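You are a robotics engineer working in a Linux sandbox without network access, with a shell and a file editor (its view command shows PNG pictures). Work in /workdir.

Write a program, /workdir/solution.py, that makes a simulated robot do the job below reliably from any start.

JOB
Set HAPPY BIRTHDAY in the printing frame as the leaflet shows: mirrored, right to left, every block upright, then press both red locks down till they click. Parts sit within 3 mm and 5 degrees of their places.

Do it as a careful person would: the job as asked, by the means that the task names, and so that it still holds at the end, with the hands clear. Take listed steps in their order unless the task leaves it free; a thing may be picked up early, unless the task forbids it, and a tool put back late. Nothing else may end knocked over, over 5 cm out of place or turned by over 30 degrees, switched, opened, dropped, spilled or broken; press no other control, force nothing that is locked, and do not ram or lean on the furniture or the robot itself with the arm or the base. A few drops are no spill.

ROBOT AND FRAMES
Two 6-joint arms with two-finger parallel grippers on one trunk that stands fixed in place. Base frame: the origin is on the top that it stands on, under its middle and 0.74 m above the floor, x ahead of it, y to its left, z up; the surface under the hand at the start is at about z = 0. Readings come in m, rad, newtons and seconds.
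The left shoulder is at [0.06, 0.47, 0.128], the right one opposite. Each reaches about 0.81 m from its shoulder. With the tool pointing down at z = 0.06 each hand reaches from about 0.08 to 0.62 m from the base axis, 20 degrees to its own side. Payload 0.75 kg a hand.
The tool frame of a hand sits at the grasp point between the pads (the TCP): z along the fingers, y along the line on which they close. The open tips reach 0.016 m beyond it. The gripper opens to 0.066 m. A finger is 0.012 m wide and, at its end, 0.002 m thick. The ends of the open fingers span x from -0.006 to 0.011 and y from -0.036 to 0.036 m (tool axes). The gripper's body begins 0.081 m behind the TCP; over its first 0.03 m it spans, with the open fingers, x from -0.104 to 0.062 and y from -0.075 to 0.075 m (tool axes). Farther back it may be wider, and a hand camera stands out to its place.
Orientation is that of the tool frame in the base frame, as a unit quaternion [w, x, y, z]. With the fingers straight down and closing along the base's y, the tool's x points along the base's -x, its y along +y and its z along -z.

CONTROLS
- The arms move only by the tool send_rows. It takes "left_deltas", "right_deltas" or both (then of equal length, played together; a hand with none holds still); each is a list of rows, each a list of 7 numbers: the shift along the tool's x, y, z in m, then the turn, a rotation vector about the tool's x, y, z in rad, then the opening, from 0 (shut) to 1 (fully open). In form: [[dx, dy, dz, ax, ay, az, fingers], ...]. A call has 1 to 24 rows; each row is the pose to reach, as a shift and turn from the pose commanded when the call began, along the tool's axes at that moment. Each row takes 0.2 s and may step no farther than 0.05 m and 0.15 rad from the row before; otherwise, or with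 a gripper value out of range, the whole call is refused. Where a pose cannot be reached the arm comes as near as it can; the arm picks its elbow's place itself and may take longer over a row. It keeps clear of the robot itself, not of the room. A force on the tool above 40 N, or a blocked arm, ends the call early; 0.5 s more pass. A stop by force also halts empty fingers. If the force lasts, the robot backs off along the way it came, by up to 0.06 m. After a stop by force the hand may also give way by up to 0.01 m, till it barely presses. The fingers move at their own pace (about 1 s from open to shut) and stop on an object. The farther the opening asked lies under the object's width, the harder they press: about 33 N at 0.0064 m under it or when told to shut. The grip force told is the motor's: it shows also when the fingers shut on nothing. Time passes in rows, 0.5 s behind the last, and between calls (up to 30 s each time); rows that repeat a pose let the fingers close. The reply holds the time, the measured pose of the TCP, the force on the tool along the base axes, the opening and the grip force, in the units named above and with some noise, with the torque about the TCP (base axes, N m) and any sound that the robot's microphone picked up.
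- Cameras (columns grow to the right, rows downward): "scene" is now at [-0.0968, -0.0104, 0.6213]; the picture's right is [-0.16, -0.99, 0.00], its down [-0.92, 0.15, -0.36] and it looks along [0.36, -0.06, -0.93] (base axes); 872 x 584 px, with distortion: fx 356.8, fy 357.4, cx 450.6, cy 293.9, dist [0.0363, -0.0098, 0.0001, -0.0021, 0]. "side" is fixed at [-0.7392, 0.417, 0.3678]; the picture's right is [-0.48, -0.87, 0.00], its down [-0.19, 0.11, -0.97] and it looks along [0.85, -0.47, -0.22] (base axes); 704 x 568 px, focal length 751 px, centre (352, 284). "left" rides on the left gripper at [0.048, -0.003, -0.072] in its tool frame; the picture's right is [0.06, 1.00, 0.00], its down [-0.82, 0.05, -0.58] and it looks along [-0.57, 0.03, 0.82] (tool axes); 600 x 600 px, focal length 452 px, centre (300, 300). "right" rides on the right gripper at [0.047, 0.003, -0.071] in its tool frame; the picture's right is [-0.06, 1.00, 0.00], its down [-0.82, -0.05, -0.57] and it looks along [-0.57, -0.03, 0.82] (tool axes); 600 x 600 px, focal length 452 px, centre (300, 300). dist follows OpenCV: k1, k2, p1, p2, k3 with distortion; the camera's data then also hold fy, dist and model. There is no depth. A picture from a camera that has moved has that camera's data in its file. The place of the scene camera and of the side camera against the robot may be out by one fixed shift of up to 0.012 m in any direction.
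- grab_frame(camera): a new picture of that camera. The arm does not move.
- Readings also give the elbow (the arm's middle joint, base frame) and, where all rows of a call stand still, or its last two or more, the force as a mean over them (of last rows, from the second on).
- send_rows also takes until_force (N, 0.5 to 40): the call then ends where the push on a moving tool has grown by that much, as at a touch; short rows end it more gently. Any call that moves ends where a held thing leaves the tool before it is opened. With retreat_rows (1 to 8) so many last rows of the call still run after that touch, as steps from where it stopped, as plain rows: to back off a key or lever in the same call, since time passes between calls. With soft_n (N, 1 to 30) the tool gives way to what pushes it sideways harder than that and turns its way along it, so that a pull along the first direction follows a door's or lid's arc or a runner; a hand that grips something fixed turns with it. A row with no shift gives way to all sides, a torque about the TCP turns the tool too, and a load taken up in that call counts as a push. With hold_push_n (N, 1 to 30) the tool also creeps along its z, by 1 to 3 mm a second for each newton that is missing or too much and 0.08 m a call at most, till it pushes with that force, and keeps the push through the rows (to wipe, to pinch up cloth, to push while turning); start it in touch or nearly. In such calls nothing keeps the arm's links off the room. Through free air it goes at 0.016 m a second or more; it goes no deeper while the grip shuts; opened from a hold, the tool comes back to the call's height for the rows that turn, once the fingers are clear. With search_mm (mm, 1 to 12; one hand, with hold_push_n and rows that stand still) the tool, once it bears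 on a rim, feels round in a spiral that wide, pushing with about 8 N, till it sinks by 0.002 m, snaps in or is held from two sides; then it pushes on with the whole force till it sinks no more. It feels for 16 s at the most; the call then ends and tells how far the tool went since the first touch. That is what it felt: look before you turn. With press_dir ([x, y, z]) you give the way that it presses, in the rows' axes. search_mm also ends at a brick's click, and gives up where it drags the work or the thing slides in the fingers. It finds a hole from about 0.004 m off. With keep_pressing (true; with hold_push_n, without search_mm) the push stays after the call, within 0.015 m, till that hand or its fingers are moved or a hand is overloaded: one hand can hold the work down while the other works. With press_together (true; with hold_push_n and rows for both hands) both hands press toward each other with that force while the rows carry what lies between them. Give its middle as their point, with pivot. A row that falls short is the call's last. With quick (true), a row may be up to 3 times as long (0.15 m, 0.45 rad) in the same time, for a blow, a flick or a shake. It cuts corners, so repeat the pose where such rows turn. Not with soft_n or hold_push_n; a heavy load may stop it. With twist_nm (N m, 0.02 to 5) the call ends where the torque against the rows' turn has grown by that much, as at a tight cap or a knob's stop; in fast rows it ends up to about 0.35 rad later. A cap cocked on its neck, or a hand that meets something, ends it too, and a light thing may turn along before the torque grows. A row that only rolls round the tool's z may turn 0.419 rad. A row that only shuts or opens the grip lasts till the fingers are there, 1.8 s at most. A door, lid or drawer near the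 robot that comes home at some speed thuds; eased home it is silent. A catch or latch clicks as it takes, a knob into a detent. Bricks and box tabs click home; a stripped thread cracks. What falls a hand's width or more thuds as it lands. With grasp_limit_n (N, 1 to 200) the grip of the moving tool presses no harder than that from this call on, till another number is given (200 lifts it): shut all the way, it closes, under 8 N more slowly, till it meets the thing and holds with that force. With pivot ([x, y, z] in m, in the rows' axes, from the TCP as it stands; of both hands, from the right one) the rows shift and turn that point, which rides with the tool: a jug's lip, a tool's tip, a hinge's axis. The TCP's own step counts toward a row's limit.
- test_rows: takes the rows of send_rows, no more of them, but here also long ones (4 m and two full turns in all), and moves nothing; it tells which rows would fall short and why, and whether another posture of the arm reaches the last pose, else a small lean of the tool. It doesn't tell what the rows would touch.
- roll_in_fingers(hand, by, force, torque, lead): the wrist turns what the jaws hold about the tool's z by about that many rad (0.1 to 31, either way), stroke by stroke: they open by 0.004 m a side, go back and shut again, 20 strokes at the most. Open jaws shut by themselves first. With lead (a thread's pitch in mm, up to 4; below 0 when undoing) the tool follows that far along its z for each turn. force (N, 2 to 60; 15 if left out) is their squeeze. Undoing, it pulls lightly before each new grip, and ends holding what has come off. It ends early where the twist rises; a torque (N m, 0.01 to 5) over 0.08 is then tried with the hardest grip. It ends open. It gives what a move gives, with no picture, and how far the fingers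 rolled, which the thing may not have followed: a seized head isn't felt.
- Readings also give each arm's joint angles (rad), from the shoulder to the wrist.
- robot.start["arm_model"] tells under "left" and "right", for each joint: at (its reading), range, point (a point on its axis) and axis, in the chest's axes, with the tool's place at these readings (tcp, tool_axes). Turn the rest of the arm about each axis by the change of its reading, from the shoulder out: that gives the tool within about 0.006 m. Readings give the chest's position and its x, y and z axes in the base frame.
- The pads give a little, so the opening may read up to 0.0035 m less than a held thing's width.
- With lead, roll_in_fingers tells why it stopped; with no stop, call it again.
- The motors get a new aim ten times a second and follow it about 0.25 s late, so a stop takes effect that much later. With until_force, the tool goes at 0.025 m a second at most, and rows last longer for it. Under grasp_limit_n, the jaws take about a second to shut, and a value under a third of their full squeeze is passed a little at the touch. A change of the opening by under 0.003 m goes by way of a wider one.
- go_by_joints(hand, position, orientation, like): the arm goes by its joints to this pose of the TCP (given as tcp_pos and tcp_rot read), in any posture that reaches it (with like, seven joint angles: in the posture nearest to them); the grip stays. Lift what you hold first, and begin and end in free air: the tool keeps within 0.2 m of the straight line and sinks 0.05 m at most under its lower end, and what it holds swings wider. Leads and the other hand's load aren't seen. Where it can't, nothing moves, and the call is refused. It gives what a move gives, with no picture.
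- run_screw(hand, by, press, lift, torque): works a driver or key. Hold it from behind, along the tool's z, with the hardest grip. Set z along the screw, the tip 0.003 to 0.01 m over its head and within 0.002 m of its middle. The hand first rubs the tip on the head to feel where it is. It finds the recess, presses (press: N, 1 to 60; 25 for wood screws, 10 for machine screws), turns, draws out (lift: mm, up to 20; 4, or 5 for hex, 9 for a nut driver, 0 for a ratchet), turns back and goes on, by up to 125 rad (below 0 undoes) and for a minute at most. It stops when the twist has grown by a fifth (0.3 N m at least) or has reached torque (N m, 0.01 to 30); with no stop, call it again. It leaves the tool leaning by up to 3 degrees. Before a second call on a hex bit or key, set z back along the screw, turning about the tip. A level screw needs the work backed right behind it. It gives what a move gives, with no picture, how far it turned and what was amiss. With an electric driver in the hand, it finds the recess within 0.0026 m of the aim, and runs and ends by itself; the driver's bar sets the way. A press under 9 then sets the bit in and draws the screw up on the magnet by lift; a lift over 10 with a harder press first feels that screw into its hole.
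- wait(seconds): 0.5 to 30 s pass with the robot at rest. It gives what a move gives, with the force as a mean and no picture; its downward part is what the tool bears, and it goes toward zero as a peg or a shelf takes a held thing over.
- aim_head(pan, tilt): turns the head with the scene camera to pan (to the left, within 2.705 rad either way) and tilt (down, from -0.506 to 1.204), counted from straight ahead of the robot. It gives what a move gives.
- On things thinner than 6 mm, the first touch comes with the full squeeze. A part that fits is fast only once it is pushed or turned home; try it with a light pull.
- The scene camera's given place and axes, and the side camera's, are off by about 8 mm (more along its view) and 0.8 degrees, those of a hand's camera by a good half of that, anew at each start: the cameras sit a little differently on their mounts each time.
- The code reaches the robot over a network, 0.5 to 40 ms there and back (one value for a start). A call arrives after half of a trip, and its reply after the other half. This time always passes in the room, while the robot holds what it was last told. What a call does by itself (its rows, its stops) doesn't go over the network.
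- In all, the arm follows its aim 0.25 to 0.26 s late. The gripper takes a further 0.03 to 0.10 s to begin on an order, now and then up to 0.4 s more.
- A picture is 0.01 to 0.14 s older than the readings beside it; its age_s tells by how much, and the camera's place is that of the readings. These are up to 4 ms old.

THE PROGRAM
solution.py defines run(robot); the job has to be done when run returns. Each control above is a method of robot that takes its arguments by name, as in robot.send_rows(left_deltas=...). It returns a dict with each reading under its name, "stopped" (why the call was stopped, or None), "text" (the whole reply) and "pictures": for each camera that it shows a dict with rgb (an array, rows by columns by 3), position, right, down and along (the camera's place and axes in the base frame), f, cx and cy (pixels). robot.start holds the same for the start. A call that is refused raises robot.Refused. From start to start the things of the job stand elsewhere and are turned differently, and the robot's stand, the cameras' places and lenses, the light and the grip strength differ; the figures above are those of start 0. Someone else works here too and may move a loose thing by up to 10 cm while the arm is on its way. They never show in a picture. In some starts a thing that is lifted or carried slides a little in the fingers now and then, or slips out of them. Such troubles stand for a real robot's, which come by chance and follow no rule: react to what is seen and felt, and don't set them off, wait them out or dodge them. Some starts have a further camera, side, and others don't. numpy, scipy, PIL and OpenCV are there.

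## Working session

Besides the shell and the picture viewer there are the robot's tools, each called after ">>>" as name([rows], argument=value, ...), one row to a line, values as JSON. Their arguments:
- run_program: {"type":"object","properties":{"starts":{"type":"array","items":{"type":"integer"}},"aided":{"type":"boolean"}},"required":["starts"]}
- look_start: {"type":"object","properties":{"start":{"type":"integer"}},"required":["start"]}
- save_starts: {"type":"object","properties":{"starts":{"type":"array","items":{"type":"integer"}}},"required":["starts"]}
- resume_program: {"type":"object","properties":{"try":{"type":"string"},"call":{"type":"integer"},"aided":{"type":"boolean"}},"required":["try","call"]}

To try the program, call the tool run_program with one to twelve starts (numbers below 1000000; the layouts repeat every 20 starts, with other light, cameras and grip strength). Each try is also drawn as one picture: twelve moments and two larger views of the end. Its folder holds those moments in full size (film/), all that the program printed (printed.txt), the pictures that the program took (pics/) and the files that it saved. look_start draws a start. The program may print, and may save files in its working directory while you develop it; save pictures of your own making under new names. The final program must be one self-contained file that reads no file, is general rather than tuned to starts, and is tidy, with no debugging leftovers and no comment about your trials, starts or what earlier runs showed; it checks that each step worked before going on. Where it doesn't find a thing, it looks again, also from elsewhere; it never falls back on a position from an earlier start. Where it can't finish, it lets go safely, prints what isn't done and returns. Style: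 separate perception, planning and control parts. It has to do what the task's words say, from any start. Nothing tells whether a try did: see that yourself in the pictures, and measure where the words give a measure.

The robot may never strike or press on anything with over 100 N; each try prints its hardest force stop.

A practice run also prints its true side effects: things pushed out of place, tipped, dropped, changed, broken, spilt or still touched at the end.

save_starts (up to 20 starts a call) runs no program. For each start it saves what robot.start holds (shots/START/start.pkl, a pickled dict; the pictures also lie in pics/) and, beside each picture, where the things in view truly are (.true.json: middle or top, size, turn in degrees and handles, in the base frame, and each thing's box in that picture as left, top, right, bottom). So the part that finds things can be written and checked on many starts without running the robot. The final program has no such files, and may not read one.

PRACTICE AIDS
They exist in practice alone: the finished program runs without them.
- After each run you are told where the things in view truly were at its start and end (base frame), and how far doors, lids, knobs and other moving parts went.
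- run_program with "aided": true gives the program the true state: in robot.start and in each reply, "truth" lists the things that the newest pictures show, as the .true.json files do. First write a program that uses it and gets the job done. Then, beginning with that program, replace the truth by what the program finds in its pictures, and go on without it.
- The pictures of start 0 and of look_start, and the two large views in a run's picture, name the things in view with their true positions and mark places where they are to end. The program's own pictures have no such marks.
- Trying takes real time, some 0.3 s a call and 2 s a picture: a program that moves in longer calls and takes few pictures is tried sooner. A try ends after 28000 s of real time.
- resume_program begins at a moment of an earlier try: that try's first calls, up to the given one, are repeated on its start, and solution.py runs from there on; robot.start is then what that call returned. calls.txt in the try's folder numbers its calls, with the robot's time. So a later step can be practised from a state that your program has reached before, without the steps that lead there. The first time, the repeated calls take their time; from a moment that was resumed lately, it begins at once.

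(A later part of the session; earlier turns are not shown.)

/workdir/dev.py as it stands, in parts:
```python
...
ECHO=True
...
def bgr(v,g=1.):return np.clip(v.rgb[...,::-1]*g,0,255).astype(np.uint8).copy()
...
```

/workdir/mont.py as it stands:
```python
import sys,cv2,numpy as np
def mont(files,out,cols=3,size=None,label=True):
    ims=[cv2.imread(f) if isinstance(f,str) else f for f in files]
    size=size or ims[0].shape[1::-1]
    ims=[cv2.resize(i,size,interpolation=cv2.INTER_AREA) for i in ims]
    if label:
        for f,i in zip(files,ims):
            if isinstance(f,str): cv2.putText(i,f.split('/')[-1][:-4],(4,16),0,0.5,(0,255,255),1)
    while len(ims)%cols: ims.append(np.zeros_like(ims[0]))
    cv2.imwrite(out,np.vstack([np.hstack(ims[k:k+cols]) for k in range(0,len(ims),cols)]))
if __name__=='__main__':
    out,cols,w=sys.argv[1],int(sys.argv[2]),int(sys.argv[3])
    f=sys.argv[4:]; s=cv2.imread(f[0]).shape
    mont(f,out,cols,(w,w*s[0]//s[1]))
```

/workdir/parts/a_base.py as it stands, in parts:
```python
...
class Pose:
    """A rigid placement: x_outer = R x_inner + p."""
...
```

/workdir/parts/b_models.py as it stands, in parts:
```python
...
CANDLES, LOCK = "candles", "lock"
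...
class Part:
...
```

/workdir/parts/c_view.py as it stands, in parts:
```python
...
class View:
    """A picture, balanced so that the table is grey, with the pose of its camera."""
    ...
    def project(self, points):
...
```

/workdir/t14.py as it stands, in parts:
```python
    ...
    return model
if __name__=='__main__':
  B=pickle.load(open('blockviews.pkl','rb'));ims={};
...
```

```bash
cd /workdir && cat parts/e_body.py parts/f_plan.py
```

```text
# ======================================================================================================
# Perception: where the hands really are
# ======================================================================================================

JOINTS = [0, 1, 3, 4, 5, 6]  # the robot lists a seventh that it doesn't have


def read_tool(reading, side):
    w, x, y, z = reading[f"{side}_tcp_rot"]
    return Pose(Rotation.from_quat([x, y, z, w]).as_matrix(), 1000 * np.array(reading[f"{side}_tcp_pos"]))


class Chain:
    """The joints of an arm as the robot describes them."""

    def __init__(self, start, side):
        model, chest = start["arm_model"][side], np.array(start["chest position"])
        self.zero = np.array(model["at"])[JOINTS]
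        self.limits = np.array(model["range"])[JOINTS].T
        self.axes = unit(np.array(model["axis"])[JOINTS])
        self.points = 1000 * (np.array(model["point"])[JOINTS] + chest)
        self.tool = Pose(turn(rotvec_of(np.array(model["tool_axes"]).T)), 1000 * (np.array(model["tcp"]) + chest))

    def links(self, joints):
        """The tool's pose, and each joint's axis and a point on it."""
        link, axes, points = Pose.at(), [], []
        for axis, point, R in zip(self.axes, self.points, turn(self.axes * (joints - self.zero)[:, None])):
            axes.append(link.R @ axis)
            points.append(link(point))
            link = link @ Pose(R, point - R @ point)
        return link @ self.tool, np.array(axes), np.array(points)

    def forward(self, joints):
        return self.links(joints)[0]

    def inverse(self, goal, joints):
        """The joint angles for a pose, in the posture nearest to the given ones."""
        for _ in range(40):
            tool, axes, points = self.links(joints)
            jacobian = np.hstack([np.cross(axes, tool.p - points), axes]).T
            step = np.linalg.lstsq(jacobian, tool.error_to(goal), rcond=None)[0]
            joints = joints + step * min(1.0, 0.4 / max(abs(step).max(), 1e-9))
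            if abs(step).max() < 1e-4:
                break
        return joints


@dataclass
class Body:
    """An arm as it truly is: its joints are off their readings, and its camera off its mount."""
    chain: Chain
    mount: Pose
    offsets: np.ndarray = field(default_factory=lambda: np.zeros(6))
    flange: Pose = Pose.at()
    base: Pose = Pose.at()  # makes both arms agree on where the frame is

    def tool(self, joints):
        return self.base @ self.chain.forward(joints + self.offsets) @ self.flange

    def joints_for(self, tool, near):
        """The joint readings at which the tool is at a pose; None if that is out of reach."""
        joints = self.chain.inverse(self.base.inv @ tool @ self.flange.inv, near + self.offsets) - self.offsets
        low, high = self.chain.limits
        there = abs(self.tool(joints).error_to(tool)).max() < 0.01
        return joints if there and (low + 0.03 < joints).all() and (joints < high - 0.03).all() else None


def calibrate(body, sightings):
    """The body and the frame's pose that explain some sightings of the frame, and the worst misfit.

    A sighting holds the joint readings, the frame's pose as the camera saw it and that fit's information.
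    """
    spread = np.r_[0.008, 0.02, 0.02, [0.04] * 3, [0.7] * 3, [0.002] * 3, 100, 100, 1]
    noise = np.diag(np.r_[[0.12] * 3, [0.0008] * 3] ** 2)
    weights = [np.linalg.cholesky(np.linalg.inv(np.linalg.inv(information + 1e-3 * np.eye(6)) + noise)).T
               for _, _, information in sightings]
    first = body.tool(sightings[0][0]) @ body.mount @ sightings[0][1]

    def unpack(x):
        frame = Pose.at(first.p[0] + x[12], first.p[1] + x[13], 0, first.yaw + x[14])
        return replace(body, offsets=x[:6], flange=Pose.from_step(x[6:12])), frame

    def misfits(x):
        trial, frame = unpack(x)
        return np.array([(frame.inv @ trial.tool(joints) @ trial.mount @ seen).step for joints, seen, _ in sightings])

    def residuals(x):
        return np.concatenate([w @ miss for w, miss in zip(weights, misfits(x))] + [x / spread])

    best = least_squares(residuals, np.zeros(15), x_scale=spread).x
    return *unpack(best), np.linalg.norm(misfits(best)[:, :3], axis=1).max()

# ======================================================================================================
# Planning
# ======================================================================================================

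GRIP_HEIGHT = 10.5  # of the fingers' ends over a part's foot: they stay clear of the frame when it is set
CARRY_HEIGHT = 41.0  # of a carried part's foot: over all that stands on the trays and in the frame
WRIST_LENGTH = 195.0  # from the wrist to the TCP
EASY_REACH, FULL_REACH = 565.0, 592.0  # from the shoulder to the wrist
GRIPPER_BODY = np.array(list(itertools.product(np.linspace(-104, 62, 5), np.linspace(-75, 75, 5), (-81, -111))))
FRAME_BOX = box_corners((-FRAME_HALF[0], -FRAME_HALF[1], 0), (*FRAME_HALF, FRAME_TOP))
MOST_TILT = 38 * DEG  # of the tool when it takes up or puts down a part
MOST_DROP = 18 * DEG  # by which a part may still have to tip when it is let go


@dataclass(eq=False)
class Slot:
    """A place in the frame, and the part that has been set there; both in the frame's axes."""
    kind: str
    row: int
    place: Pose
    part: Part = None
    pressed: bool = False

    def __str__(self):
        return f"{self.kind} in the {('far', 'near')[self.row]} row"

    def holds(self, part):
        """Whether a part, in the frame's axes, sits well here."""
        across, along, up = part.pose.p - self.place.p
        askew = np.linalg.norm(rotvec_of(part.pose.R))
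        if self.kind == LOCK:
            return abs(across) < 2 and abs(along) < 2.5 and up < LOCK_TRAVEL + 2.5 and askew < 10 * DEG
        return abs(across) < 1.5 and -1.5 < along < 1.8 and abs(up) < 2 and askew < 4 * DEG


def lay_out():
    """The slots in the order of the leaflet: the far row, the near row, then the locks."""
    blocks, locks = [], []
    for row, kinds in enumerate(ROWS):
        end = -CHANNEL_HALF[1]
        for kind in kinds:
            blocks.append(Slot(kind, row, Pose.at(ROW_X[row], end + WIDTHS[kind] / 2, FRAME_FLOOR)))
            end += WIDTHS[kind]
        locks.append(Slot(LOCK, row, Pose.at(ROW_X[row], (end + CHANNEL_HALF[1]) / 2 + 0.3, FRAME_FLOOR)))
    return blocks + locks


# ---- where to look from ------------------------------------------------------------------------------

def hand_down(x, y, z, heading):
    """A tool pose with the fingers pointing down and the camera toward a heading."""
    return Pose.at(x, y, z, heading) @ Pose(np.diag([1.0, -1.0, -1.0]), np.zeros(3))


def backed(tool, distance):
    return tool @ Pose.at(z=-distance)


def rest_pose(sign):
    return hand_down(190, sign * 330, 190, sign * 90 * DEG)


def viewpoint(spot, height, heading):
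    """A tool pose at some height from which the camera has a spot in plain sight between the fingers."""
    back = 0.5 * (height + 71 - spot[2]) - 47
    x, y = spot[:2] + back * vec(np.cos(heading), np.sin(heading))
    return hand_down(np.clip(x, 110 if abs(y) < 160 else 20, 250), np.clip(y, -340, 340), height, heading)


def calibration_poses(frame, sign):
    """Tool poses round the frame that differ enough to tell the joints' errors apart."""
    views = ((0, 45, 150, 0), (25, -30, 95, 14), (-25, 5, 70, -14), (15, 75, 80, -8))
    return [frame @ hand_down(x, sign * y, z, sign * (90 + yaw) * DEG) for x, y, z, yaw in views]


def search_spots(scene):
    """Spots that cover all that is wood-coloured in the scene picture, bar the frame's yellow mark."""
    grid = plan_grid((10, 300), (-380, 380), 12, 1.0)
    wood, red, yellow, light = (scene.sample(blur(scene.features[k], 1), grid)[0] for k in (WOOD, RED, YELLOW, LIGHT))
    bar = cv2.dilate(((yellow > 0.15) & (yellow > 1.3 * red)).astype(np.uint8), disc(5)) > 0
    spots = []
    for points in blobs((wood > 0.07) & (light > 4.8) & ~bar, grid, 200, np.inf):
        centred = points - points.mean(0)
        along = centred @ np.linalg.svd(centred, full_matrices=False)[2][0]
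        spots += [band.mean(0) for band in np.array_split(points[np.argsort(along)], int(np.ptp(along) // 100) + 1)]
    return spots


def sweep_spots():
    """Spots that cover all of the table that the hands work on."""
    return [vec(x, y, 12) for k, y in enumerate(range(300, -301, -120)) for x in (40, 120, 200, 280)[::(-1) ** k]]


# ---- how to take a part ------------------------------------------------------------------------------

def strain(body, tool):
    """How awkward a tool pose is for an arm; infinite if it is out of reach or too near to something."""
    shoulder, housing = body.chain.points[1], tool(GRIPPER_BODY)
    outward = tool(vec(0, 0, -WRIST_LENGTH)) - shoulder
    reach = np.linalg.norm(outward)
    twist = abs(wrap(np.arctan2(tool.R[0, 1], -tool.R[1, 1]) - np.arctan2(-outward[1], -outward[0])))
    from_shoulder = np.linalg.norm(housing[:, :2] - shoulder[:2], axis=1).min()
    from_trunk = np.linalg.norm(housing[:, :2], axis=1).min()
    if reach > FULL_REACH or twist > 155 * DEG or min(from_shoulder, from_trunk + 25) < 62 or housing[:, 2].min() < 33:
        return np.inf
    toward_leaflet = (housing[:, 0] - 0.3 * housing[:, 2] - 290).max()
    crowding = max(0, reach - EASY_REACH) / 10 + max(0, 85 - from_shoulder) / 10 + max(0, toward_leaflet) / 10
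    return crowding + reach / 1000 + (twist / (90 * DEG)) ** 2 + 3 * np.arccos(min(-tool.R[2, 2], 1.0))


@lru_cache
def finger_points(opening):
    """Points all over the lower parts of both fingers, in the tool's axes."""
    rise, share, thick, side = np.array(list(itertools.product(range(0, 29, 4), (0, 0.5, 1), (0, 0.5, 1), (1, -1)))).T
    x = (-4.7 - 0.36 * rise) * (1 - share) + (5.3 + 0.2 * rise) * share
    return PAD_END + np.c_[x, side * (opening / 2 + thick * (2 + 0.44 * rise)), -rise]


@dataclass
class Surroundings:
    """What the fingers must keep clear of."""
    frame: Pose
    parts: list

    def room(self, tool, opening, floor):
        points = tool(finger_points(opening))
        near = [part for part in self.parts if np.linalg.norm(part.middle - tool.p) < 90]
        return min(points[:, 2].min() - floor, box_distance(self.frame.inv(points), FRAME_BOX) + 2,
                   *(part.distance_to(points) for part in near))

    def opening_for(self, tool, width, floor):
        """The opening that leaves the most room round a part of some width, and that room."""
        shut = self.room(tool, width, floor) + 1.5
        room, opening = max((min(self.room(tool, width + 2 * side, floor), shut, side, 4.5), width + 2 * side)
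                            for side in (7.0, 4.5, 3.2, 2.2))
        return opening, room


@dataclass
class Plan:
    """How an arm takes a part, and where it puts that down first if it can't go straight into its slot."""
    arm: object
    held: Pose  # the part in the tool's axes
    width: float
    opening: float
    cost: float
    detour: Pose = None


def held_for_setting(kind, sign, lean):
    """The grip across a part's depth, with the camera toward its own arm and the wrist leaning that way.

    On a narrow part the pads sit to the left, so that they don't reach over the neighbour on the right.
    """
    aside = np.clip(11 - WIDTHS[kind] / 2, 0, 3.5)
    pads = hand_down(0, aside, GRIP_HEIGHT + 5 * abs(np.sin(lean)), sign * 90 * DEG)
    return (pads @ Pose.from_step(vec(0, 0, 0, 0, -lean, 0)) @ Pose.at(*-PAD_END)).inv


def setting_plans(arm, part, place, around):
    """The ways to take a part so that it can go straight to a place."""
    width = 2 * half_size(part.kind)[0]
    for lean in vec(0, 4, 8, 12, -6, -12) * DEG:
        held = held_for_setting(part.kind, arm.sign, lean)
        tool = part.pose @ held.inv
        if -tool.R[2, 2] > np.cos(MOST_TILT):
            opening, room = around.opening_for(tool, width, part.bottom)
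            cost = strain(arm.body, tool) + strain(arm.body, place.shifted(33 * UP) @ held.inv)
            if room > 1.2 and cost < 9:
                yield Plan(arm, held, width, opening, cost + max(0, 3 - room))


def disorder(part, frame):
    """How much turning a part still needs before it can be set."""
    upright = abs(part.pose.R[2, 2]) if part.kind == LOCK and False else part.pose.R[2, 2]
    if upright < 0.7:
        return 20 - 12 * upright
    return 4 * abs(wrap(part.pose.yaw - frame.yaw, np.pi if part.kind in ("H", "I", LOCK) else 2 * np.pi))


def ways_down(arm, load, spot, frame):
    """The ways to put a held part down on a spot: the cost, and the part's pose as it is let go."""
    for heading, tilt in itertools.product(arm.heading + np.arange(-120, 121, 15) * DEG, np.linspace(-1, 1, 9)):
        R = hand_down(0, 0, 0, heading).R @ turn(vec(0, tilt * MOST_TILT, 0)) @ load.pose.R
        resting, drop = squared_up(R)
        R = Pose(R, UP).toward(Pose(resting, UP), 1.0 if abs(tilt) < 1 and drop < MOST_TILT / 7.5 else 0.0).R
        if drop < MOST_DROP:
            part = load.turned_to(R)
            part = part.within(Pose.at(*(spot - np.r_[part.middle[:2], part.bottom])))
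            cost = strain(arm.body, part.pose @ load.pose.inv) + 12 * squared_up(R)[1]
            yield cost + disorder(part.turned_to(resting), frame), part.pose


def detour_plans(arm, part, spot, around):
    """The ways to take a part as it lies, and to put it down on a spot so that it is easier to set."""
    for axis, way, tilt in itertools.product((0, 1), (1, -1), np.linspace(-MOST_TILT, MOST_TILT, 5)):
        closing, width = way * part.pose.R[:, axis], 2 * half_size(part.kind)[axis]
        if abs(closing[2]) > np.sin(MOST_TILT):
            continue
        fingers = turn(tilt * closing) @ unit(closing[2] * closing - UP)
        pads = Pose(np.c_[np.cross(closing, fingers), closing, fingers], part.pose(GRIP_HEIGHT * UP))
        tool = pads @ Pose.at(*-PAD_END)
        opening, room = around.opening_for(tool, width, part.bottom)
        cost = strain(arm.body, tool) + max(0, 3 - room)
        if room > 1.0 and cost < np.inf:
            load = part.within(tool.inv)
            further, pose = min(ways_down(arm, load, spot, around.frame), key=lambda way: way[0], default=(np.inf, None))
            yield Plan(arm, load.pose, width, opening, cost + further, pose)


def best_plan(plans, part):
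    """The cheapest plan that the arm's joints allow; None if there is none."""
    for plan in sorted(plans, key=lambda plan: plan.cost):
        poses = [pose @ plan.held.inv for pose in (part.pose, plan.detour) if pose]
        if plan.cost < np.inf and all(plan.arm.reaches(pose) for pose in poses):
            return plan
    return None
```

```bash
cd /workdir && cat parts/g_arm.py parts/h_job.py
```

```text
# ======================================================================================================
# Control
# ======================================================================================================

TRAVEL, GENTLE, CREEP = 30.0, 12.0, 4.0  # the longest step of a row
MOST_ROWS, LONGEST_ROW, WIDEST_ROW = 24, 47.0, 0.14
GRIP_FORCE = 25.0

# A joint comes to rest off its command: it sags under the weight beyond it, and stiction holds it back.
WEIGHTS = vec(0.46, 0.72, 0.28)  # the shares that act at the elbow, the wrist and the TCP
SOFTNESS = vec(0, 3.5, 3.3, 18.8, 14.3, 0) * 1e-5  # radians of sag to a millimetre of lever
STICTION = vec(5.1, 2.3, 3.5, 1.7, 1.8, 5.0) / 1000
STICTION_BY_SAG = vec(0, 0.53, 0.53, 0.15, 0.15, 0)
NEGLIGIBLE = vec(0.7, 0.8, 0.8, 2, 2, 4) / 1000  # a joint isn't driven for less


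class Setback(Exception):
    """A step didn't work; the text says what was found."""


def lead(chain, joints, directions):
    """The pose to command so that the joints, each driven in its direction or not at all, end as given."""
    tool, axes, points = chain.links(joints)
    levers = np.array([-np.cross(axes, mass - points)[:, 2] for mass in (points[2], points[4], tool.p)])
    levers[0, 2:] = levers[1, 3:] = 0
    sag = SOFTNESS * (WEIGHTS @ levers)
    return chain.forward(joints - sag + directions * (STICTION + STICTION_BY_SAG * abs(sag)))


def in_short_steps(start, poses):
    """The poses, with more put between them where a row would step too far."""
    rows = []
    for before, pose in zip([start] + poses, poses):
        error = before.error_to(pose)
        count = int(max(np.linalg.norm(error[:3]) / LONGEST_ROW, np.linalg.norm(error[3:]) / WIDEST_ROW)) + 1
        rows += [before.toward(pose, k / count) for k in range(1, count)] + [pose]
    return rows


class Arm:
    """One arm with its gripper and camera. Poses are those of the true tool, as far as that is known."""

    def __init__(self, robot, side):
        self.robot, self.side, self.sign = robot, side, 1 if side == "left" else -1
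        self.heading = self.sign * 90 * DEG  # the way that the camera stands out when this arm works
        self.chain = Chain(robot.start, side)
        self.body = Body(self.chain, read_tool(robot.start, side).inv @ camera_pose(robot.start["pictures"][side]))
        self.white = np.ones(3)
        self.joints, self.clicks = self.chain.zero, 0
        self.load = None  # the part in the fingers, in the tool's axes
        self.take_reading(robot.start)
        self.commanded = lead(self.chain, self.joints, 0)
        self.opening = FULL_OPENING

    @property
    def tool(self):
        return self.body.tool(self.joints)

    def reaches(self, tool):
        joints = self.chain.zero
        for share in (0.25, 0.5, 0.75, 1.0):
            if joints is not None:
                joints = self.body.joints_for(rest_pose(self.sign).toward(tool, share), joints)
        return joints is not None

    def take_reading(self, reading):
        self.reading = reading
        self.width = 1000 * reading[f"{self.side}_gripper_width"]
        self.joints = self.chain.inverse(read_tool(reading, self.side), self.joints)
        self.clicks += any(sound in str(reading.get("heard")) for sound in ("click", "snap"))
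        if reading.get("heard"): note("HEARD", reading["heard"])  # dev

    def call(self, control, **arguments):
        try:
            self.take_reading(getattr(self.robot, control)(**arguments))
        except self.robot.Refused as refusal:
            raise Setback(f"the robot refused a move: {refusal}") from None

    def snap(self):
        return self.robot.grab_frame(camera=self.side)["pictures"][self.side]

    def view_of(self, picture):
        view = View(picture, self.tool @ self.body.mount, self.white)
        view.hidden = view.hiding([self.tool(solid) for solid in finger_solids(self.width)], grow=6)
        return view

    def look(self):
        return self.view_of(self.snap())

    def send(self, poses, **options):
        """Command some poses, one a row."""
        poses = in_short_steps(self.commanded, poses)
        for first in range(0, len(poses), MOST_ROWS):
            batch = poses[first:first + MOST_ROWS]
            steps = [(self.commanded.inv @ pose).step for pose in batch]
            rows = np.array([[*step[:3] / 1000, *step[3:], self.opening / FULL_OPENING] for step in steps])
            self.call("send_rows", **{f"{self.side}_deltas": rows.tolist()}, **options)
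            self.commanded = read_tool(self.reading, self.side) if self.reading["stopped"] else batch[-1]
            if self.reading["stopped"]: note("STOPPED", self.reading["stopped"], self.width, self.tool.p)  # dev
            if self.load and self.width < 8:
                raise Setback(f"the {self.load.kind} has slipped out of the fingers")
            if self.reading["stopped"]:
                raise Setback(self.reading["stopped"])

    def move(self, *goals, pace=TRAVEL, give=8.0):
        """Go through some poses in straight lines, and see that the last is reached within some give."""
        start, joints, poses = self.tool, self.joints, []
        before = joints  # dev
        for goal in goals:
            error = start.error_to(goal)
            length = max(np.linalg.norm(error[:3]), 300 * np.linalg.norm(error[3:]))
            shares = np.sin(np.linspace(0, np.pi / 2, int(np.pi / 2 * length / pace) + 2)) ** 2
            for share, stride in zip(shares[1:], np.diff(shares)):
                previous, joints = joints, self.body.joints_for(start.toward(goal, share), joints)
                if joints is None:
                    raise Setback(f"a pose is out of the {self.side} arm's reach")
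                directions = np.sign(joints - previous) * (abs(joints - previous) > stride * NEGLIGIBLE)
                poses.append(lead(self.chain, joints, directions))
            start = goal
        self.send(poses + poses[-1:])
        TRACE.append(dict(side=self.side, before=before, want=joints, got=self.joints, directions=directions, touching=False, pace=pace, error=(goal.inv @ self.tool).step, force=self.reading[self.side + "_force"], goal=goal.p, call=self.robot.count))  # dev
        if np.linalg.norm(self.tool.p - start.p) > give:
            raise Setback(f"something holds the {self.side} arm back")

    def settle(self, goal, tolerance, tries=10):
        """Nudge the hand till it is at the goal, within a shift and a turn about each of the tool's axes.

        Only what is too far off is put right, so that the other joints rest.
        """
        tolerance = np.array(tolerance) * vec(1, 1, 1, DEG, DEG, DEG)
        for attempt in range(tries):
            miss = (goal.inv @ self.tool).step
            if (abs(miss) < tolerance).all():
                break
            self.move(goal @ Pose.from_step(np.where(abs(miss) < tolerance, miss, 0)), pace=CREEP)
        note("  settled", attempt, degs((goal.inv @ self.tool).step))  # dev
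        if (abs((goal.inv @ self.tool).step) > 2.5 * tolerance).any():
            raise Setback(f"the {self.side} hand doesn't come to its place")

    def rise_to(self, z):
        """A pose straight above the tool, with the fingers' ends at some height at least."""
        return self.tool.shifted(UP * max(0.0, z - self.tool(PAD_END)[2]))

    def travel(self, goal, opening=FULL_OPENING):
        """Take the empty hand somewhere, over all that stands on the table."""
        if self.tool(PAD_END)[2] < 45:
            self.move(self.rise_to(58), pace=GENTLE)
        self.opening = opening
        self.move(goal)

    def park(self):
        """Go to the rest pose, and tell the robot the commanded pose anew so that both agree on it."""
        self.travel(rest_pose(self.sign))
        x, y, z, w = Rotation.from_matrix(self.commanded.R).as_quat().tolist()
        self.call("go_by_joints", hand=self.side, position=(self.commanded.p / 1000).tolist(), orientation=[w, x, y, z])

    def grip(self):
        self.opening = 0.0
        self.send([self.commanded], grasp_limit_n=GRIP_FORCE)

    def let_go(self, opening):
        self.opening, self.load = opening, None
        self.send([self.commanded])


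# ======================================================================================================
# The job
# ======================================================================================================

SURVEY_HEIGHT = 160.0
ENTRY_HEIGHT = 20.0  # of a part's foot, just over the channel's rim
ENTRY_GAP = 4.5  # between a part and its neighbour as it is lowered
SNUG = 1.8  # how far a block is pushed on after it has met its neighbour
MOST_TRIES = 8


class Job:
    def __init__(self, robot):
        self.robot = robot
        self.arms = [Arm(robot, "left"), Arm(robot, "right")]
        self.arm = self.arms[0]  # the one at work; the other rests
        self.slots = lay_out()
        self.frame = None
        self.loose = []
        self.vacated = []  # where parts have stood: level spots to put one down on

    @property
    def set_parts(self):
        return [slot.part.within(self.frame) for slot in self.slots if slot.part]

    def surroundings(self, but=None):
        return Surroundings(self.frame, self.set_parts + [part for part in self.loose if part is not but])

    def use(self, arm):
        if arm is not self.arm:
            self.arm.park()
            self.arm = arm
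        return arm

    # ---- getting to know the table -------------------------------------------------------------------

    def scene(self):
        picture = self.robot.grab_frame(camera="scene")["pictures"]["scene"]
        return View(picture, white=white_of(picture))

    def prepare(self):
        for arm in self.arms:
            x, y, z = arm.tool.p
            arm.move(Pose(arm.tool.R, vec(200, arm.sign * max(330, abs(y)), max(z, 220))), give=30)
            arm.move(rest_pose(arm.sign), give=30)
            arm.park()
        scene = self.scene()
        spots = search_spots(scene)
        for arm in self.arms:
            self.calibrate(self.use(arm), self.frame or self.spot_frame(arm, scene))
            for spot in spots:
                if spot[1] * arm.sign > 0:
                    self.survey_from(arm, spot)

    def spot_frame(self, arm, scene):
        """The frame's rough pose: from the scene camera, or else from the hand's."""
        found = spot_frames(scene)
        for x in (160, 110, 210):
            if not found:
                arm.travel(viewpoint(vec(x, 0, 0), 220, arm.heading))
                picture = arm.snap()
                arm.white = white_of(picture)
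                found = spot_frames(arm.view_of(picture))
        if not found:
            raise Setback("the printing frame isn't in sight")
        return found[0]

    def calibrate(self, arm, guess):
        """Find the camera's mount by the fingers, then the joints' errors by looking at the frame."""
        given_mount, mounts, sightings, misfit = arm.body.mount, [], [], np.inf
        poses = calibration_poses(guess, arm.sign)
        for pose in poses + [pose.shifted(vec(-10, 10 * arm.sign, 20)) for pose in poses]:
            arm.travel(pose)
            picture = arm.snap()
            if not sightings:
                arm.white = white_of(picture)
            mount = fit_mount(picture, given_mount, arm.width)
            if mount:
                mounts.append((given_mount.inv @ mount).step)
                arm.body.mount = given_mount @ Pose.from_step(np.median(mounts, 0))
            view = arm.view_of(picture)
            for candidate in [guess] * bool(sightings) + spot_frames(view):
                fit = fit_frame(view, candidate, rough=True)
                if fit and fit.support() > 0.7:
                    sightings.append((arm.joints, view.pose.inv @ fit.pose, fit.information))
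                    arm.body, guess, misfit = calibrate(arm.body, sightings)
                    note("calib", len(mounts), arm.body.offsets / DEG, arm.body.flange.p, guess.p, guess.yaw / DEG, misfit)  # dev
                    break
            if len(sightings) >= 4 and len(mounts) >= 2:
                break
        if len(sightings) < 3 or not mounts or misfit > 1.5:
            raise Setback(f"the {arm.side} hand's camera doesn't make out the frame")
        self.frame = self.frame or guess
        arm.body.base = self.frame @ guess.inv

    def survey(self, view):
        """Bring the list of loose parts up to date with a picture."""
        seen = find_parts(view, self.set_parts)
        kept = [old for old in self.loose if not in_plain_sight(view, old.pose(full_height(old.kind) * UP))
                and all(new.distance_to(old.middle[None]) > 3 for new in seen)]
        self.loose = kept + seen

    def survey_from(self, arm, spot):
        self.use(arm).travel(viewpoint(spot, SURVEY_HEIGHT, arm.heading))
        self.survey(arm.look())

    def find(self, kind):
        """The loose part of a kind that is to go next: one on the frame, else the one farthest right."""
        def spots():
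            if self.arm.tool.p[1] * self.arm.sign < 320:
                yield self.arm.tool(PAD_END)
            self.arm.park()
            yield from sorted(search_spots(self.scene()), key=lambda spot: -spot[1] * self.arm.sign)
            yield from sweep_spots()

        search = spots()
        while not any(part.kind == kind for part in self.loose):
            spot = next(search, None)
            if spot is None:
                raise Setback(f"no {kind} is in sight")
            self.survey_from(self.arms[int(spot[1] < 0)] if abs(spot[1]) > 40 else self.arm, spot)
        return min((part for part in self.loose if part.kind == kind),
                   key=lambda part: (box_distance(self.frame.inv([part.middle]), FRAME_BOX) > 30, part.middle[1]))

    def watch(self, arm):
        """Look at the frame, and at the part in the fingers if there is one."""
        view, tool, things = arm.look(), arm.tool, self.set_parts + self.loose
        if arm.load:
            seen = fit_held(view, arm.load.within(tool), tool, self.frame)
            if not seen:
                raise Setback(f"the {arm.load.kind} isn't held as it should be")
            arm.load, things = seen.within(tool.inv), things + [seen]
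        fit = fit_frame(view, self.frame, [part.corners for part in things])
        if fit:
            self.frame = fit.pose
        return view

    # ---- taking and setting a part -------------------------------------------------------------------

    def free_spot(self, arm, part):
        """The vacated spot with the most room that is handy for an arm."""
        others = [other for other in self.loose if other is not part]

        def merit(spot):
            room = min([other.distance_to(spot[None]) for other in others] + [60.0])
            return room - abs(np.linalg.norm((spot - arm.chain.points[1])[:2]) - 300) / 10

        return max(self.vacated + [np.r_[part.middle[:2], part.bottom]] * (not self.vacated), key=merit)

    def plan(self, arms, part, slot):
        """Straight into the slot if there is a way, else by a detour over a free spot."""
        around = self.surroundings(but=part)
        direct = slot and best_plan([p for arm in arms for p in setting_plans(arm, part, self.frame @ slot.place, around)], part)
        plan = direct or best_plan([p for arm in arms for p in detour_plans(arm, part, self.free_spot(arm, part), around)], part)
        if not plan:
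            raise Setback(f"the {part.kind} can't be gripped as it lies")
        note("plan", part.kind, plan.arm.side, plan.cost, plan.opening, "lean", np.arccos(-plan.held.R[2, 2]) / DEG, plan.detour and degs(plan.detour.step))  # dev
        return plan

    def pick(self, part, slot=None):
        """Take a part up, after two more looks at it on the way down."""
        plan = self.plan(self.arms, part, slot)
        arm = self.use(plan.arm)
        arm.travel(backed(part.pose @ plan.held.inv, 70))
        self.survey(arm.look())
        again = [new for new in self.loose if new.kind == part.kind and np.linalg.norm(new.middle - part.middle) < 25]
        if not again:
            raise Setback(f"the {part.kind} is no longer where it was")
        part = again[0]
        plan = self.plan([arm], part, slot)
        arm.opening = plan.opening
        arm.move(backed(part.pose @ plan.held.inv, 23))
        seen = confirm(arm.look(), part)
        self.loose.remove(part)
        if not seen:
            raise Setback(f"the {part.kind} is no longer where it was")
        resting, askew = squared_up(seen.pose.R)
        part = seen.turned_to(resting) if askew < 5 * DEG else seen
        grasp = part.pose @ plan.held.inv
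        side = (plan.opening - plan.width) / 2
        arm.settle(backed(grasp, 23), (2.5, side / 3, 4, 2, 2, 2))
        arm.move(grasp, pace=GENTLE, give=5)
        arm.settle(grasp, (1.2, 1.2, 0.9, 1.5, 1.5, 1.5))
        held = arm.tool.inv @ part.pose
        arm.grip()
        note("  width", arm.width, arm.reading[arm.side + "_grasp_force"], held.p)  # dev
        if abs(arm.width - plan.width) > 2.5:
            raise Setback(f"the fingers didn't get hold of the {part.kind}")
        arm.load = Part(part.kind, Pose(plan.held.R, plan.held.p + (held.p - plan.held.p) * (1, 0, 1)))
        if abs(part.bottom - TRAY_TOP) < 2.5 and box_distance(self.frame.inv([part.middle]), FRAME_BOX) > 30:
            self.vacated.append(np.r_[part.middle[:2], part.bottom])
        self.lift(arm)
        return plan

    def lift(self, arm):
        bottom = arm.load.within(arm.tool).bottom
        arm.move(arm.tool.shifted(UP * max(CARRY_HEIGHT - bottom, 10 if bottom < 38 else 0)), pace=GENTLE)

    def put_down(self, arm, pose):
        part, width = Part(arm.load.kind, pose), arm.width
        tool = pose @ arm.load.pose.inv
        arm.move(tool.shifted(UP * (CARRY_HEIGHT - part.bottom)))
        arm.move(tool.shifted(6 * UP), pace=GENTLE)
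        arm.move(tool, pace=CREEP)
        arm.let_go(width + 10)
        arm.move(backed(arm.tool, 35), pace=GENTLE)
        resting = part.turned_to(squared_up(pose.R)[0])
        self.loose.append(resting.within(Pose.at(z=part.bottom - resting.bottom)))

    def insert(self, arm, slot):
        """Lower the held part into the channel beside its place, push it home, let go and look at it."""
        def tool_for(aside, z):
            return self.frame @ Pose.at(slot.place.p[0], slot.place.p[1] + aside, z) @ arm.load.pose.inv

        def foot():
            return arm.load.within(self.frame.inv @ arm.tool).pose.p - slot.place.p + FRAME_FLOOR * UP

        is_lock = slot.kind == LOCK
        gap, gap_tolerance = (0.0, 0.55) if is_lock else (ENTRY_GAP - 1, 2.0)
        arm.move(tool_for(gap + 3 if is_lock else ENTRY_GAP, CARRY_HEIGHT))
        self.watch(arm)
        home = tool_for(0, FRAME_FLOOR)
        if strain(arm.body, home) == np.inf or self.surroundings().room(home, arm.width, FRAME_TOP - 0.5) < -1:
            raise Setback(f"the {slot.kind} has slid too far in the fingers")
        arm.settle(tool_for(gap + 3 if is_lock else ENTRY_GAP, CARRY_HEIGHT), (2, 2, 4, 2, 2, 2))
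        for _ in range(4):
            arm.move(tool_for(gap + 3 if is_lock else ENTRY_GAP, ENTRY_HEIGHT), pace=GENTLE)
            self.watch(arm)
            arm.settle(tool_for(gap, ENTRY_HEIGHT), (gap_tolerance, 0.35, 2.0, 1.0, 1.5, 0.6))
            aside = foot()[1]
            arm.move(tool_for(aside, 12.0), pace=CREEP)
            note("  entered", foot())  # dev
            if foot()[2] < 14.5:
                break
        else:
            raise Setback(f"the {slot.kind} doesn't go into the channel")
        if is_lock:
            arm.move(tool_for(0, FRAME_FLOOR + LOCK_TRAVEL), pace=CREEP)
        else:
            arm.move(tool_for(aside, FRAME_FLOOR + 0.8), tool_for(-SNUG, FRAME_FLOOR + 0.8), pace=CREEP)
        note("  home", foot(), arm.reading[arm.side + "_force"])  # dev
        slot.part = arm.load.within(self.frame.inv @ arm.tool)
        arm.let_go(DEPTH + 9)
        arm.move(arm.rise_to(58), pace=GENTLE)
        self.check(self.watch(arm), slot)

    def check(self, view, slot):
        """See that a slot holds its part; if not, that part counts as loose again."""
        expected = Part(slot.kind, self.frame @ Pose.at(slot.place.p[0], slot.part.pose.p[1], FRAME_FLOOR + LOCK_TRAVEL * (slot.kind == LOCK and not slot.pressed)))
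        seen = confirm(view, expected)
        slot.part = seen and seen.within(self.frame.inv)
        note("SET", slot.kind, seen and degs((slot.place.inv @ slot.part.pose).step))  # dev
        if not (seen and slot.holds(slot.part)):
            self.loose += [seen] if seen else []
            slot.part = None
            raise Setback(f"the {slot} doesn't sit right")

    def fill(self, slot):
        plan = self.pick(self.find(slot.kind), slot)
        if plan.detour:
            self.put_down(plan.arm, plan.detour)
        else:
            self.insert(plan.arm, slot)

    def press(self, slot):
        """Press a lock down with the shut fingers, harder and harder, till it clicks."""
        def tips_at(height):
            return self.frame @ hand_down(*slot.part.pose.p[:2], FRAME_FLOOR + LOCK_HEIGHT + height, arm.heading) @ Pose.at(*-PAD_END)

        arm = self.use(self.arms[0])
        arm.travel(tips_at(30), opening=0.0)
        self.watch(arm)
        arm.move(tips_at(8), pace=GENTLE)
        arm.settle(tips_at(8), (1, 1.5, 2, 2, 2, 2))
        clicks = arm.clicks
        arm.move(tips_at(0), pace=CREEP)
        while arm.clicks == clicks and arm.reading[f"{arm.side}_force"][2] < 25:
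            if (self.frame.inv @ arm.tool)(PAD_END)[2] < FRAME_FLOOR + LOCK_HEIGHT - 3:
                raise Setback(f"the fingers missed the {slot}")
            arm.send([arm.commanded.shifted(-2.5 * UP)] * 3)
            note("  pressing", (self.frame.inv @ arm.tool)(PAD_END), arm.reading[f"{arm.side}_force"])  # dev
        left = (self.frame.inv @ arm.tool)(PAD_END)[2] - FRAME_FLOOR - LOCK_HEIGHT
        note("PRESSED", arm.clicks - clicks, left)  # dev
        arm.move(tips_at(30), pace=GENTLE)
        if arm.clicks == clicks and left > LOCK_TRAVEL / 2:
            raise Setback(f"the {slot} doesn't go down")
        slot.pressed = True

    # ---- the whole of it -----------------------------------------------------------------------------

    def recover(self):
        """Put down what the hand holds and take the hand up."""
        arm = self.arm
        if arm.load and arm.width > 8:
            self.lift(arm)
            spot = self.free_spot(arm, arm.load.within(arm.tool))
            self.put_down(arm, min(ways_down(arm, arm.load, spot, self.frame), key=lambda way: way[0])[1])
        elif arm.load or 0 < arm.width and arm.opening == 0:
            arm.let_go(min(arm.width + 9, FULL_OPENING))
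        arm.move(arm.rise_to(60), pace=GENTLE, give=20)

    def persist(self, step, slot, done):
        for _ in range(MOST_TRIES):
            try:
                step(slot)
            except Setback as setback:
                print(f"{slot}: {setback}")
                note("SETBACK", str(slot), setback)  # dev
                self.recover()
            if done():
                return
        raise Setback(f"the {slot} didn't work in {MOST_TRIES} tries")

    def work(self):
        self.prepare()
        for slot in self.slots:
            self.persist(self.fill, slot, lambda: slot.part)
        for slot in self.slots[-2:]:
            self.persist(self.press, slot, lambda: slot.pressed)

    def finish(self):
        try:
            if self.arm.load:
                self.arm.let_go(self.arm.width + 9)
            self.arm.park()
        except Setback as setback:
            print(f"The {self.arm.side} hand isn't back at rest: {setback}")
        undone = [f"set the {slot}" for slot in self.slots if not slot.part]
        undone += [f"press the {slot}" for slot in self.slots if slot.kind == LOCK and not slot.pressed]
        print("Not done: " + "; ".join(undone) if undone else "Both rows are set and locked.")


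def run(robot):
    job = Job(robot)
    try:
        job.work()
    except Setback as setback:
        print(f"Giving up: {setback}")
    job.finish()
```

```bash
cd /workdir && cat devshim.py dev.py x2.py t31.py t30.py tr.py; ls runs; ls runs/011_start2 runs/011_start2/pics | head -40
```

```text
# ---- development only
import pickle as _pk, traceback as _tb
TRACE, CALLS = [], []
np.set_printoptions(precision=2, suppress=True, linewidth=250)
def degs(s): return np.r_[s[:3], s[3:] / DEG]
def _fmt(a):
    if isinstance(a, (float, np.floating)): return "%.2f" % a
    if isinstance(a, np.ndarray): return "[" + " ".join("%.1f" % x for x in a.ravel()) + "]"
    if isinstance(a, (list, tuple)): return "(" + " ".join(_fmt(x) for x in a) + ")"
    return str(a)
NOTES = []
def note(*a):
    NOTES.append("%d: " % len(CALLS) + " ".join(_fmt(x) for x in a))
    if globals().get("ECHO"): print(NOTES[-1])
class Recorder:
    def __init__(s, robot): s._r = robot; s.start = robot.start; s.Refused = robot.Refused; s.count = 0
    def __getattr__(s, name):
        def call(**kw):
            try: r = getattr(s._r, name)(**kw)
            except s.Refused as e:
                CALLS.append((name, kw, dict(refused=str(e)))); raise
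            s.count += 1
            keep = dict(r)
            if keep.get("pictures"): keep["pictures"] = {k: {**p, "rgb": cv2.imencode(".png", p["rgb"])[1]} for k, p in keep["pictures"].items()} if not globals().get("ECHO") else None
            CALLS.append((name, kw, keep)); return r
        return call
_run = run
def run(robot):
    try: _run(Recorder(robot))
    except Exception: _tb.print_exc(); print(_tb.format_exc()[-1500:])
    if not globals().get("ECHO"):
        _pk.dump(dict(start=dict(robot.start), calls=CALLS, trace=TRACE), open("rec.pkl", "wb")); open("notes.txt", "w").write("\n".join(NOTES) + "\n")
class Resumed:
    """replays the first calls of a recorded run, then goes on with the live robot"""
    def __init__(s, live, run, upto):
        d = _pk.load(open("/workdir/runs/%s/rec.pkl" % run, "rb")); s.start = d["start"]; s.calls = d["calls"][:upto]; s.k = 0; s.live = live; s.Refused = live.Refused
    def __getattr__(s, name):
        def call(**kw):
            if s.k >= len(s.calls): return getattr(s.live, name)(**kw)
            n, k, r = s.calls[s.k]; s.k += 1
            assert n == name, ("diverged", s.k, n, name)
            if "refused" in r: raise s.Refused(r["refused"])
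            r = dict(r)
            if r.get("pictures"): r["pictures"] = {c: {**p, "rgb": cv2.imdecode(p["rgb"], 1)} for c, p in r["pictures"].items()}
            return r
        return call
import pickle,glob,json,time,sys,os
for f in sorted(glob.glob('/workdir/parts/[a-y]_*.py'))+['/workdir/devshim.py']:exec(compile(open(f).read(),f,'exec'))
ECHO=True
from mont import mont
def bgr(v,g=1.):return np.clip(v.rgb[...,::-1]*g,0,255).astype(np.uint8).copy()
def dots(im,v,P,c=(0,255,0),r=1):
    for p in v.project(P):cv2.circle(im,tuple(np.round(np.clip(p,-9999,9999)*16).astype(int)),int(16*r),c,-1,cv2.LINE_AA,4)
class End(BaseException):pass
class Replay:
    class Refused(Exception):pass
    def __init__(s,run,stop=10**9):
        d=pickle.load(open(glob.glob(f'/workdir/runs/{run}/rec.pkl')[0],'rb'));s.start=d['start'];s.calls=d['calls'];s.k=0;s.stop=stop
    def __getattr__(s,name):
        def call(**kw):
            if s.k>=min(len(s.calls),s.stop):raise End
            n,k,r=s.calls[s.k]
            if n!=name or k.get('camera')!=kw.get('camera'):print('replay diverged at',s.k,n,name);raise End
            s.k+=1
            if 'refused' in r:raise s.Refused(r['refused'])
            r=dict(r)
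            if r.get('pictures'):r['pictures']={c:{**p,'rgb':cv2.imdecode(p['rgb'],1)} for c,p in r['pictures'].items()}
            return r
        return call
def pic(run,call):
    d=pickle.load(open(f'/workdir/runs/{run}/rec.pkl','rb'))
    out=[]
    for c in np.atleast_1d(call):
        p=list(d['calls'][c-1][2]['pictures'].values())[0];out.append(cv2.imdecode(p['rgb'],1)[...,::-1].copy())
    return out
_run0 = run
def run(robot): _run0(Resumed(robot, "005_start0", 415))
class Done(Exception): pass
def _run(robot):
    job = Job(robot)
    place = job.place
    def place2(arm, slot, held):
        place(arm, slot, held)
        if slot is job.slots[-1]: raise Done
    job.place = place2
    try: job.work()
    except Done: pass
    arm = job.arms[0]; slot = job.slots[-1]
    arm.set_opening(0, grasp_limit_n=200)
    def at(z): return job.frames[arm] @ hand_down(slot.place.p[0], slot.place.p[1], z, arm.heading) @ Pose.at(*-PAD_END)
    def log(tag):
        print(tag, (job.frames[arm].inv @ arm.tool @ Pose.at(*PAD_END)).p, arm.reading["left_force"], arm.reading.get("left_mean force"), arm.reading["stopped"], [k for k in arm.reading if "sound" in k or "hear" in k], arm.reading.get("sound"))
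    arm.move(at(45)); arm.settle(at(45), (1, 1, 2)); log("hover"); arm.snap()
    arm.move(at(33), pace=CREEP); log("33"); arm.snap()
    print(arm.reading["text"])
    for k in range(14):
        try: arm.send([arm.commanded.shifted(-2.5 * UP)] * 3)
        except Setback as e: print(e); log("stop"); break
        log(k)
        if "click" in arm.reading["text"]: print(arm.reading["text"]); print(arm.reading.keys()); break
    arm.snap()
    arm.move(at(50), touching=True); arm.set_opening(34); arm.snap()
    arm.move(rest_pose(1))
exec(open('dev.py').read());ECHO=False
data=[]
_fp=fit_part
def fit_part(view,part,spread,hidden=None,reaches=(6,3,2),expected=None):
    r=_fp(view,part,spread,hidden,reaches,expected)
    who=sys._getframe(1).f_code.co_name
    if part.kind==LOCK and (not data or data[-1][2] is not view):data.append((who,run,view,part.pose if who=='fit_held' else r[0].pose,R.k,r[1],job.frame))
    return r
for run,stop in(('011_start2',402),('011_start15',362)):
    R=Replay(run,stop);R.count=0;job=Job(R)
    try:job.work()
    except End:pass
pickle.dump([(t,k,v.rgb.astype(np.float16),v.pose.R,v.pose.p,v.focal,v.centre,v.hidden,p.R,p.p,c,s,f.R,f.p) for t,k,v,p,c,s,f in data],open('lockviews.pkl','wb'))
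for t,k,v,p,c,s,f in data:print(t,k,c,round(s,2),p.p,p.inv(v.pose.p))
exec(open('dev.py').read())
R=Replay('005_start0');R.count=0;job=Job(R);job.frame=Pose.at(185,13,0,-4*DEG)
for kind,pose,k in(('lock',Pose.at(120,-305,8,.05),-2),('B',Pose.at(55,300,8,.1),7),('P',Pose.at(54,-325,8,-.1),3),('Y',Pose.at(243,-235,8,.1),5),('P',Pose.at(120,-235,8,3.0),3),('P',Pose.at(120,-235,8,1.5),3),('P',Pose(turn(vec(np.pi/2,0,0)),vec(120,-235,17.5)),3),('I',Pose(turn(vec(0,np.pi/2,0)),vec(120,235,20.5)),8),('A',Pose(turn(vec(0,np.pi,0)),vec(120,235,31)),2)):
    t=time.time();p=Part(kind,pose);job.vacated=[vec(120,-235,8),vec(115,240,8)]
    pl=job.plan(job.arms,p,job.slots[k]);print('   ',round(time.time()-t,2),'wrist',(pose@pl.held.inv)(vec(0,0,-195))-pose.p, pl.detour and (pl.detour.R[2].round(2),(pl.detour@pl.held.inv)(vec(0,0,-195))-pl.detour.p))
exec(open('dev.py').read())
d=pickle.load(open(glob.glob(f'runs/{sys.argv[1]}/rec.pkl')[0],'rb'));a,b=int(sys.argv[2]),int(sys.argv[3])
f=lambda x,n=1:' '.join(f'%{4+n}.{n}f'%v for v in x)
for t in d['trace']:
    if a<=t['call']<=b:print(t['call'],t['side'][0],'T' if t['touching'] else ' ',f(t['goal'],0),'| err',f(degs(t['error'])),'| dq',f((t['got']-t['want'])*1e3,0),'| dir',''.join('-0+'[int(x)+1] for x in t['directions']),'| F',f(t['force'],0),*(['| sag',f(t['state'][:,0]*1e3,0),'| b',f(t['state'][:,1]*1e3,0)] if len(sys.argv)>4 else []))
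002_start0
003_start0
003_start3
004_start0
005_start0
006_start0
007_start0
008_start0
009_start0
009_start2
009_start5
010_start0
011_start15
011_start2
runs/011_start2:
calls.txt
film
film.png
notes.txt
pics
printed.txt
rec.pkl
solution.py

runs/011_start2/pics:
000_left.json
000_left.png
000_right.json
000_right.png
000_scene.json
000_scene.png
000_side.json
000_side.png
013_scene.json
013_scene.png
015_left.json
015_left.png
018_left.json
018_left.png
020_left.json
020_left.png
022_left.json
022_left.png
025_left.json
025_left.png
027_left.json
027_left.png
030_left.json
030_left.png
035_right.json
035_right.png
037_right.json
037_right.png
040_right.json
```

```bash
cd /workdir && cat > t32.py <<'E'
exec(open('dev.py').read());ECHO=False
D=pickle.load(open('lockviews.pkl','rb'))
def mk(d):
    t,k,rgb,R,p,f,c,h,PR,Pp,call,s,FR,Fp=d
    v=View.__new__(View);v.rgb=rgb.astype(np.float32);v.pose=Pose(R,p);v.focal=f;v.centre=c;v.distortion=None;v.hidden=h
    return v,Part(LOCK,Pose(PR,Pp)),Pose(FR,Fp)
if __name__=='__main__':
  ims=[]
  for i,d in enumerate(D):
    v,part,fr=mk(d);im=bgr(v)
    c=v.project(part.middle).astype(int);h=int(24*452/np.linalg.norm(part.middle-v.pose.p))
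    crop=cv2.getRectSubPix(im,(2*h,2*h),tuple(map(float,c)));crop=cv2.resize(crop,(300,300),interpolation=cv2.INTER_CUBIC)
    cv2.putText(crop,f'{i} {d[0][:6]} {d[10]} {d[11]:.2f}',(2,14),0,.5,(0,255,0),1)
    ims.append(crop);print(i,d[0],d[1],d[10],round(d[11],2),part.pose.p)
  while len(ims)%6:ims.append(ims[0]*0)
  cv2.imwrite('v/l.png',np.vstack([np.hstack(ims[k:k+6]) for k in range(0,len(ims),6)]))
E
python3 t32.py
```

```text
0 read_lock 011_start2 25 0.99 [ 54.05 179.11   4.29]
1 read_lock 011_start2 39 0.83 [ 112.51 -312.58    9.74]
2 read_lock 011_start2 41 0.91 [ 111.87 -310.65    7.5 ]
3 read_lock 011_start2 125 0.92 [ 111.82 -310.5     8.  ]
4 read_lock 011_start2 201 0.87 [ 54.61 179.13   4.5 ]
5 read_lock 011_start2 271 0.66 [ 53.27 182.42   6.47]
6 read_lock 011_start2 353 1.0 [ 54.   181.09   5.89]
7 read_lock 011_start2 371 0.84 [ 112.1  -312.46    8.99]
8 confirm 011_start2 373 0.83 [ 111.67 -311.89    8.58]
9 fit_held 011_start2 378 0.96 [188.64  97.32  40.51]
10 fit_held 011_start2 381 0.88 [187.66  96.52  18.14]
11 confirm 011_start2 388 0.53 [188.29  91.93  11.24]
12 read_lock 011_start2 394 1.0 [ 54.05 182.91   8.93]
13 confirm 011_start2 396 1.0 [ 53.66 183.34   8.76]
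14 fit_held 011_start2 402 0.77 [187.15  96.07  40.54]
15 read_lock 011_start15 25 1.0 [ 61.46 187.11   5.06]
16 read_lock 011_start15 39 0.93 [ 125.44 -289.67    5.86]
17 read_lock 011_start15 41 1.0 [ 126.29 -289.61    6.81]
18 read_lock 011_start15 108 1.0 [ 125.66 -290.01    7.94]
19 read_lock 011_start15 245 0.98 [ 61.5  189.4    7.36]
20 read_lock 011_start15 317 1.0 [ 61.65 187.81   5.65]
21 read_lock 011_start15 335 1.0 [ 125.56 -289.72    7.34]
22 confirm 011_start15 337 1.0 [ 125.21 -289.85    7.58]
23 fit_held 011_start15 342 0.99 [217.71  91.57  39.99]
24 fit_held 011_start15 344 0.93 [217.75  91.89  19.94]
25 confirm 011_start15 350 0.54 [216.19  89.1   10.82]
26 read_lock 011_start15 355 1.0 [ 61.76 188.99   8.65]
27 confirm 011_start15 357 1.0 [ 61.55 189.62   9.15]
28 fit_held 011_start15 362 0.78 [216.01  93.22  40.28]
```

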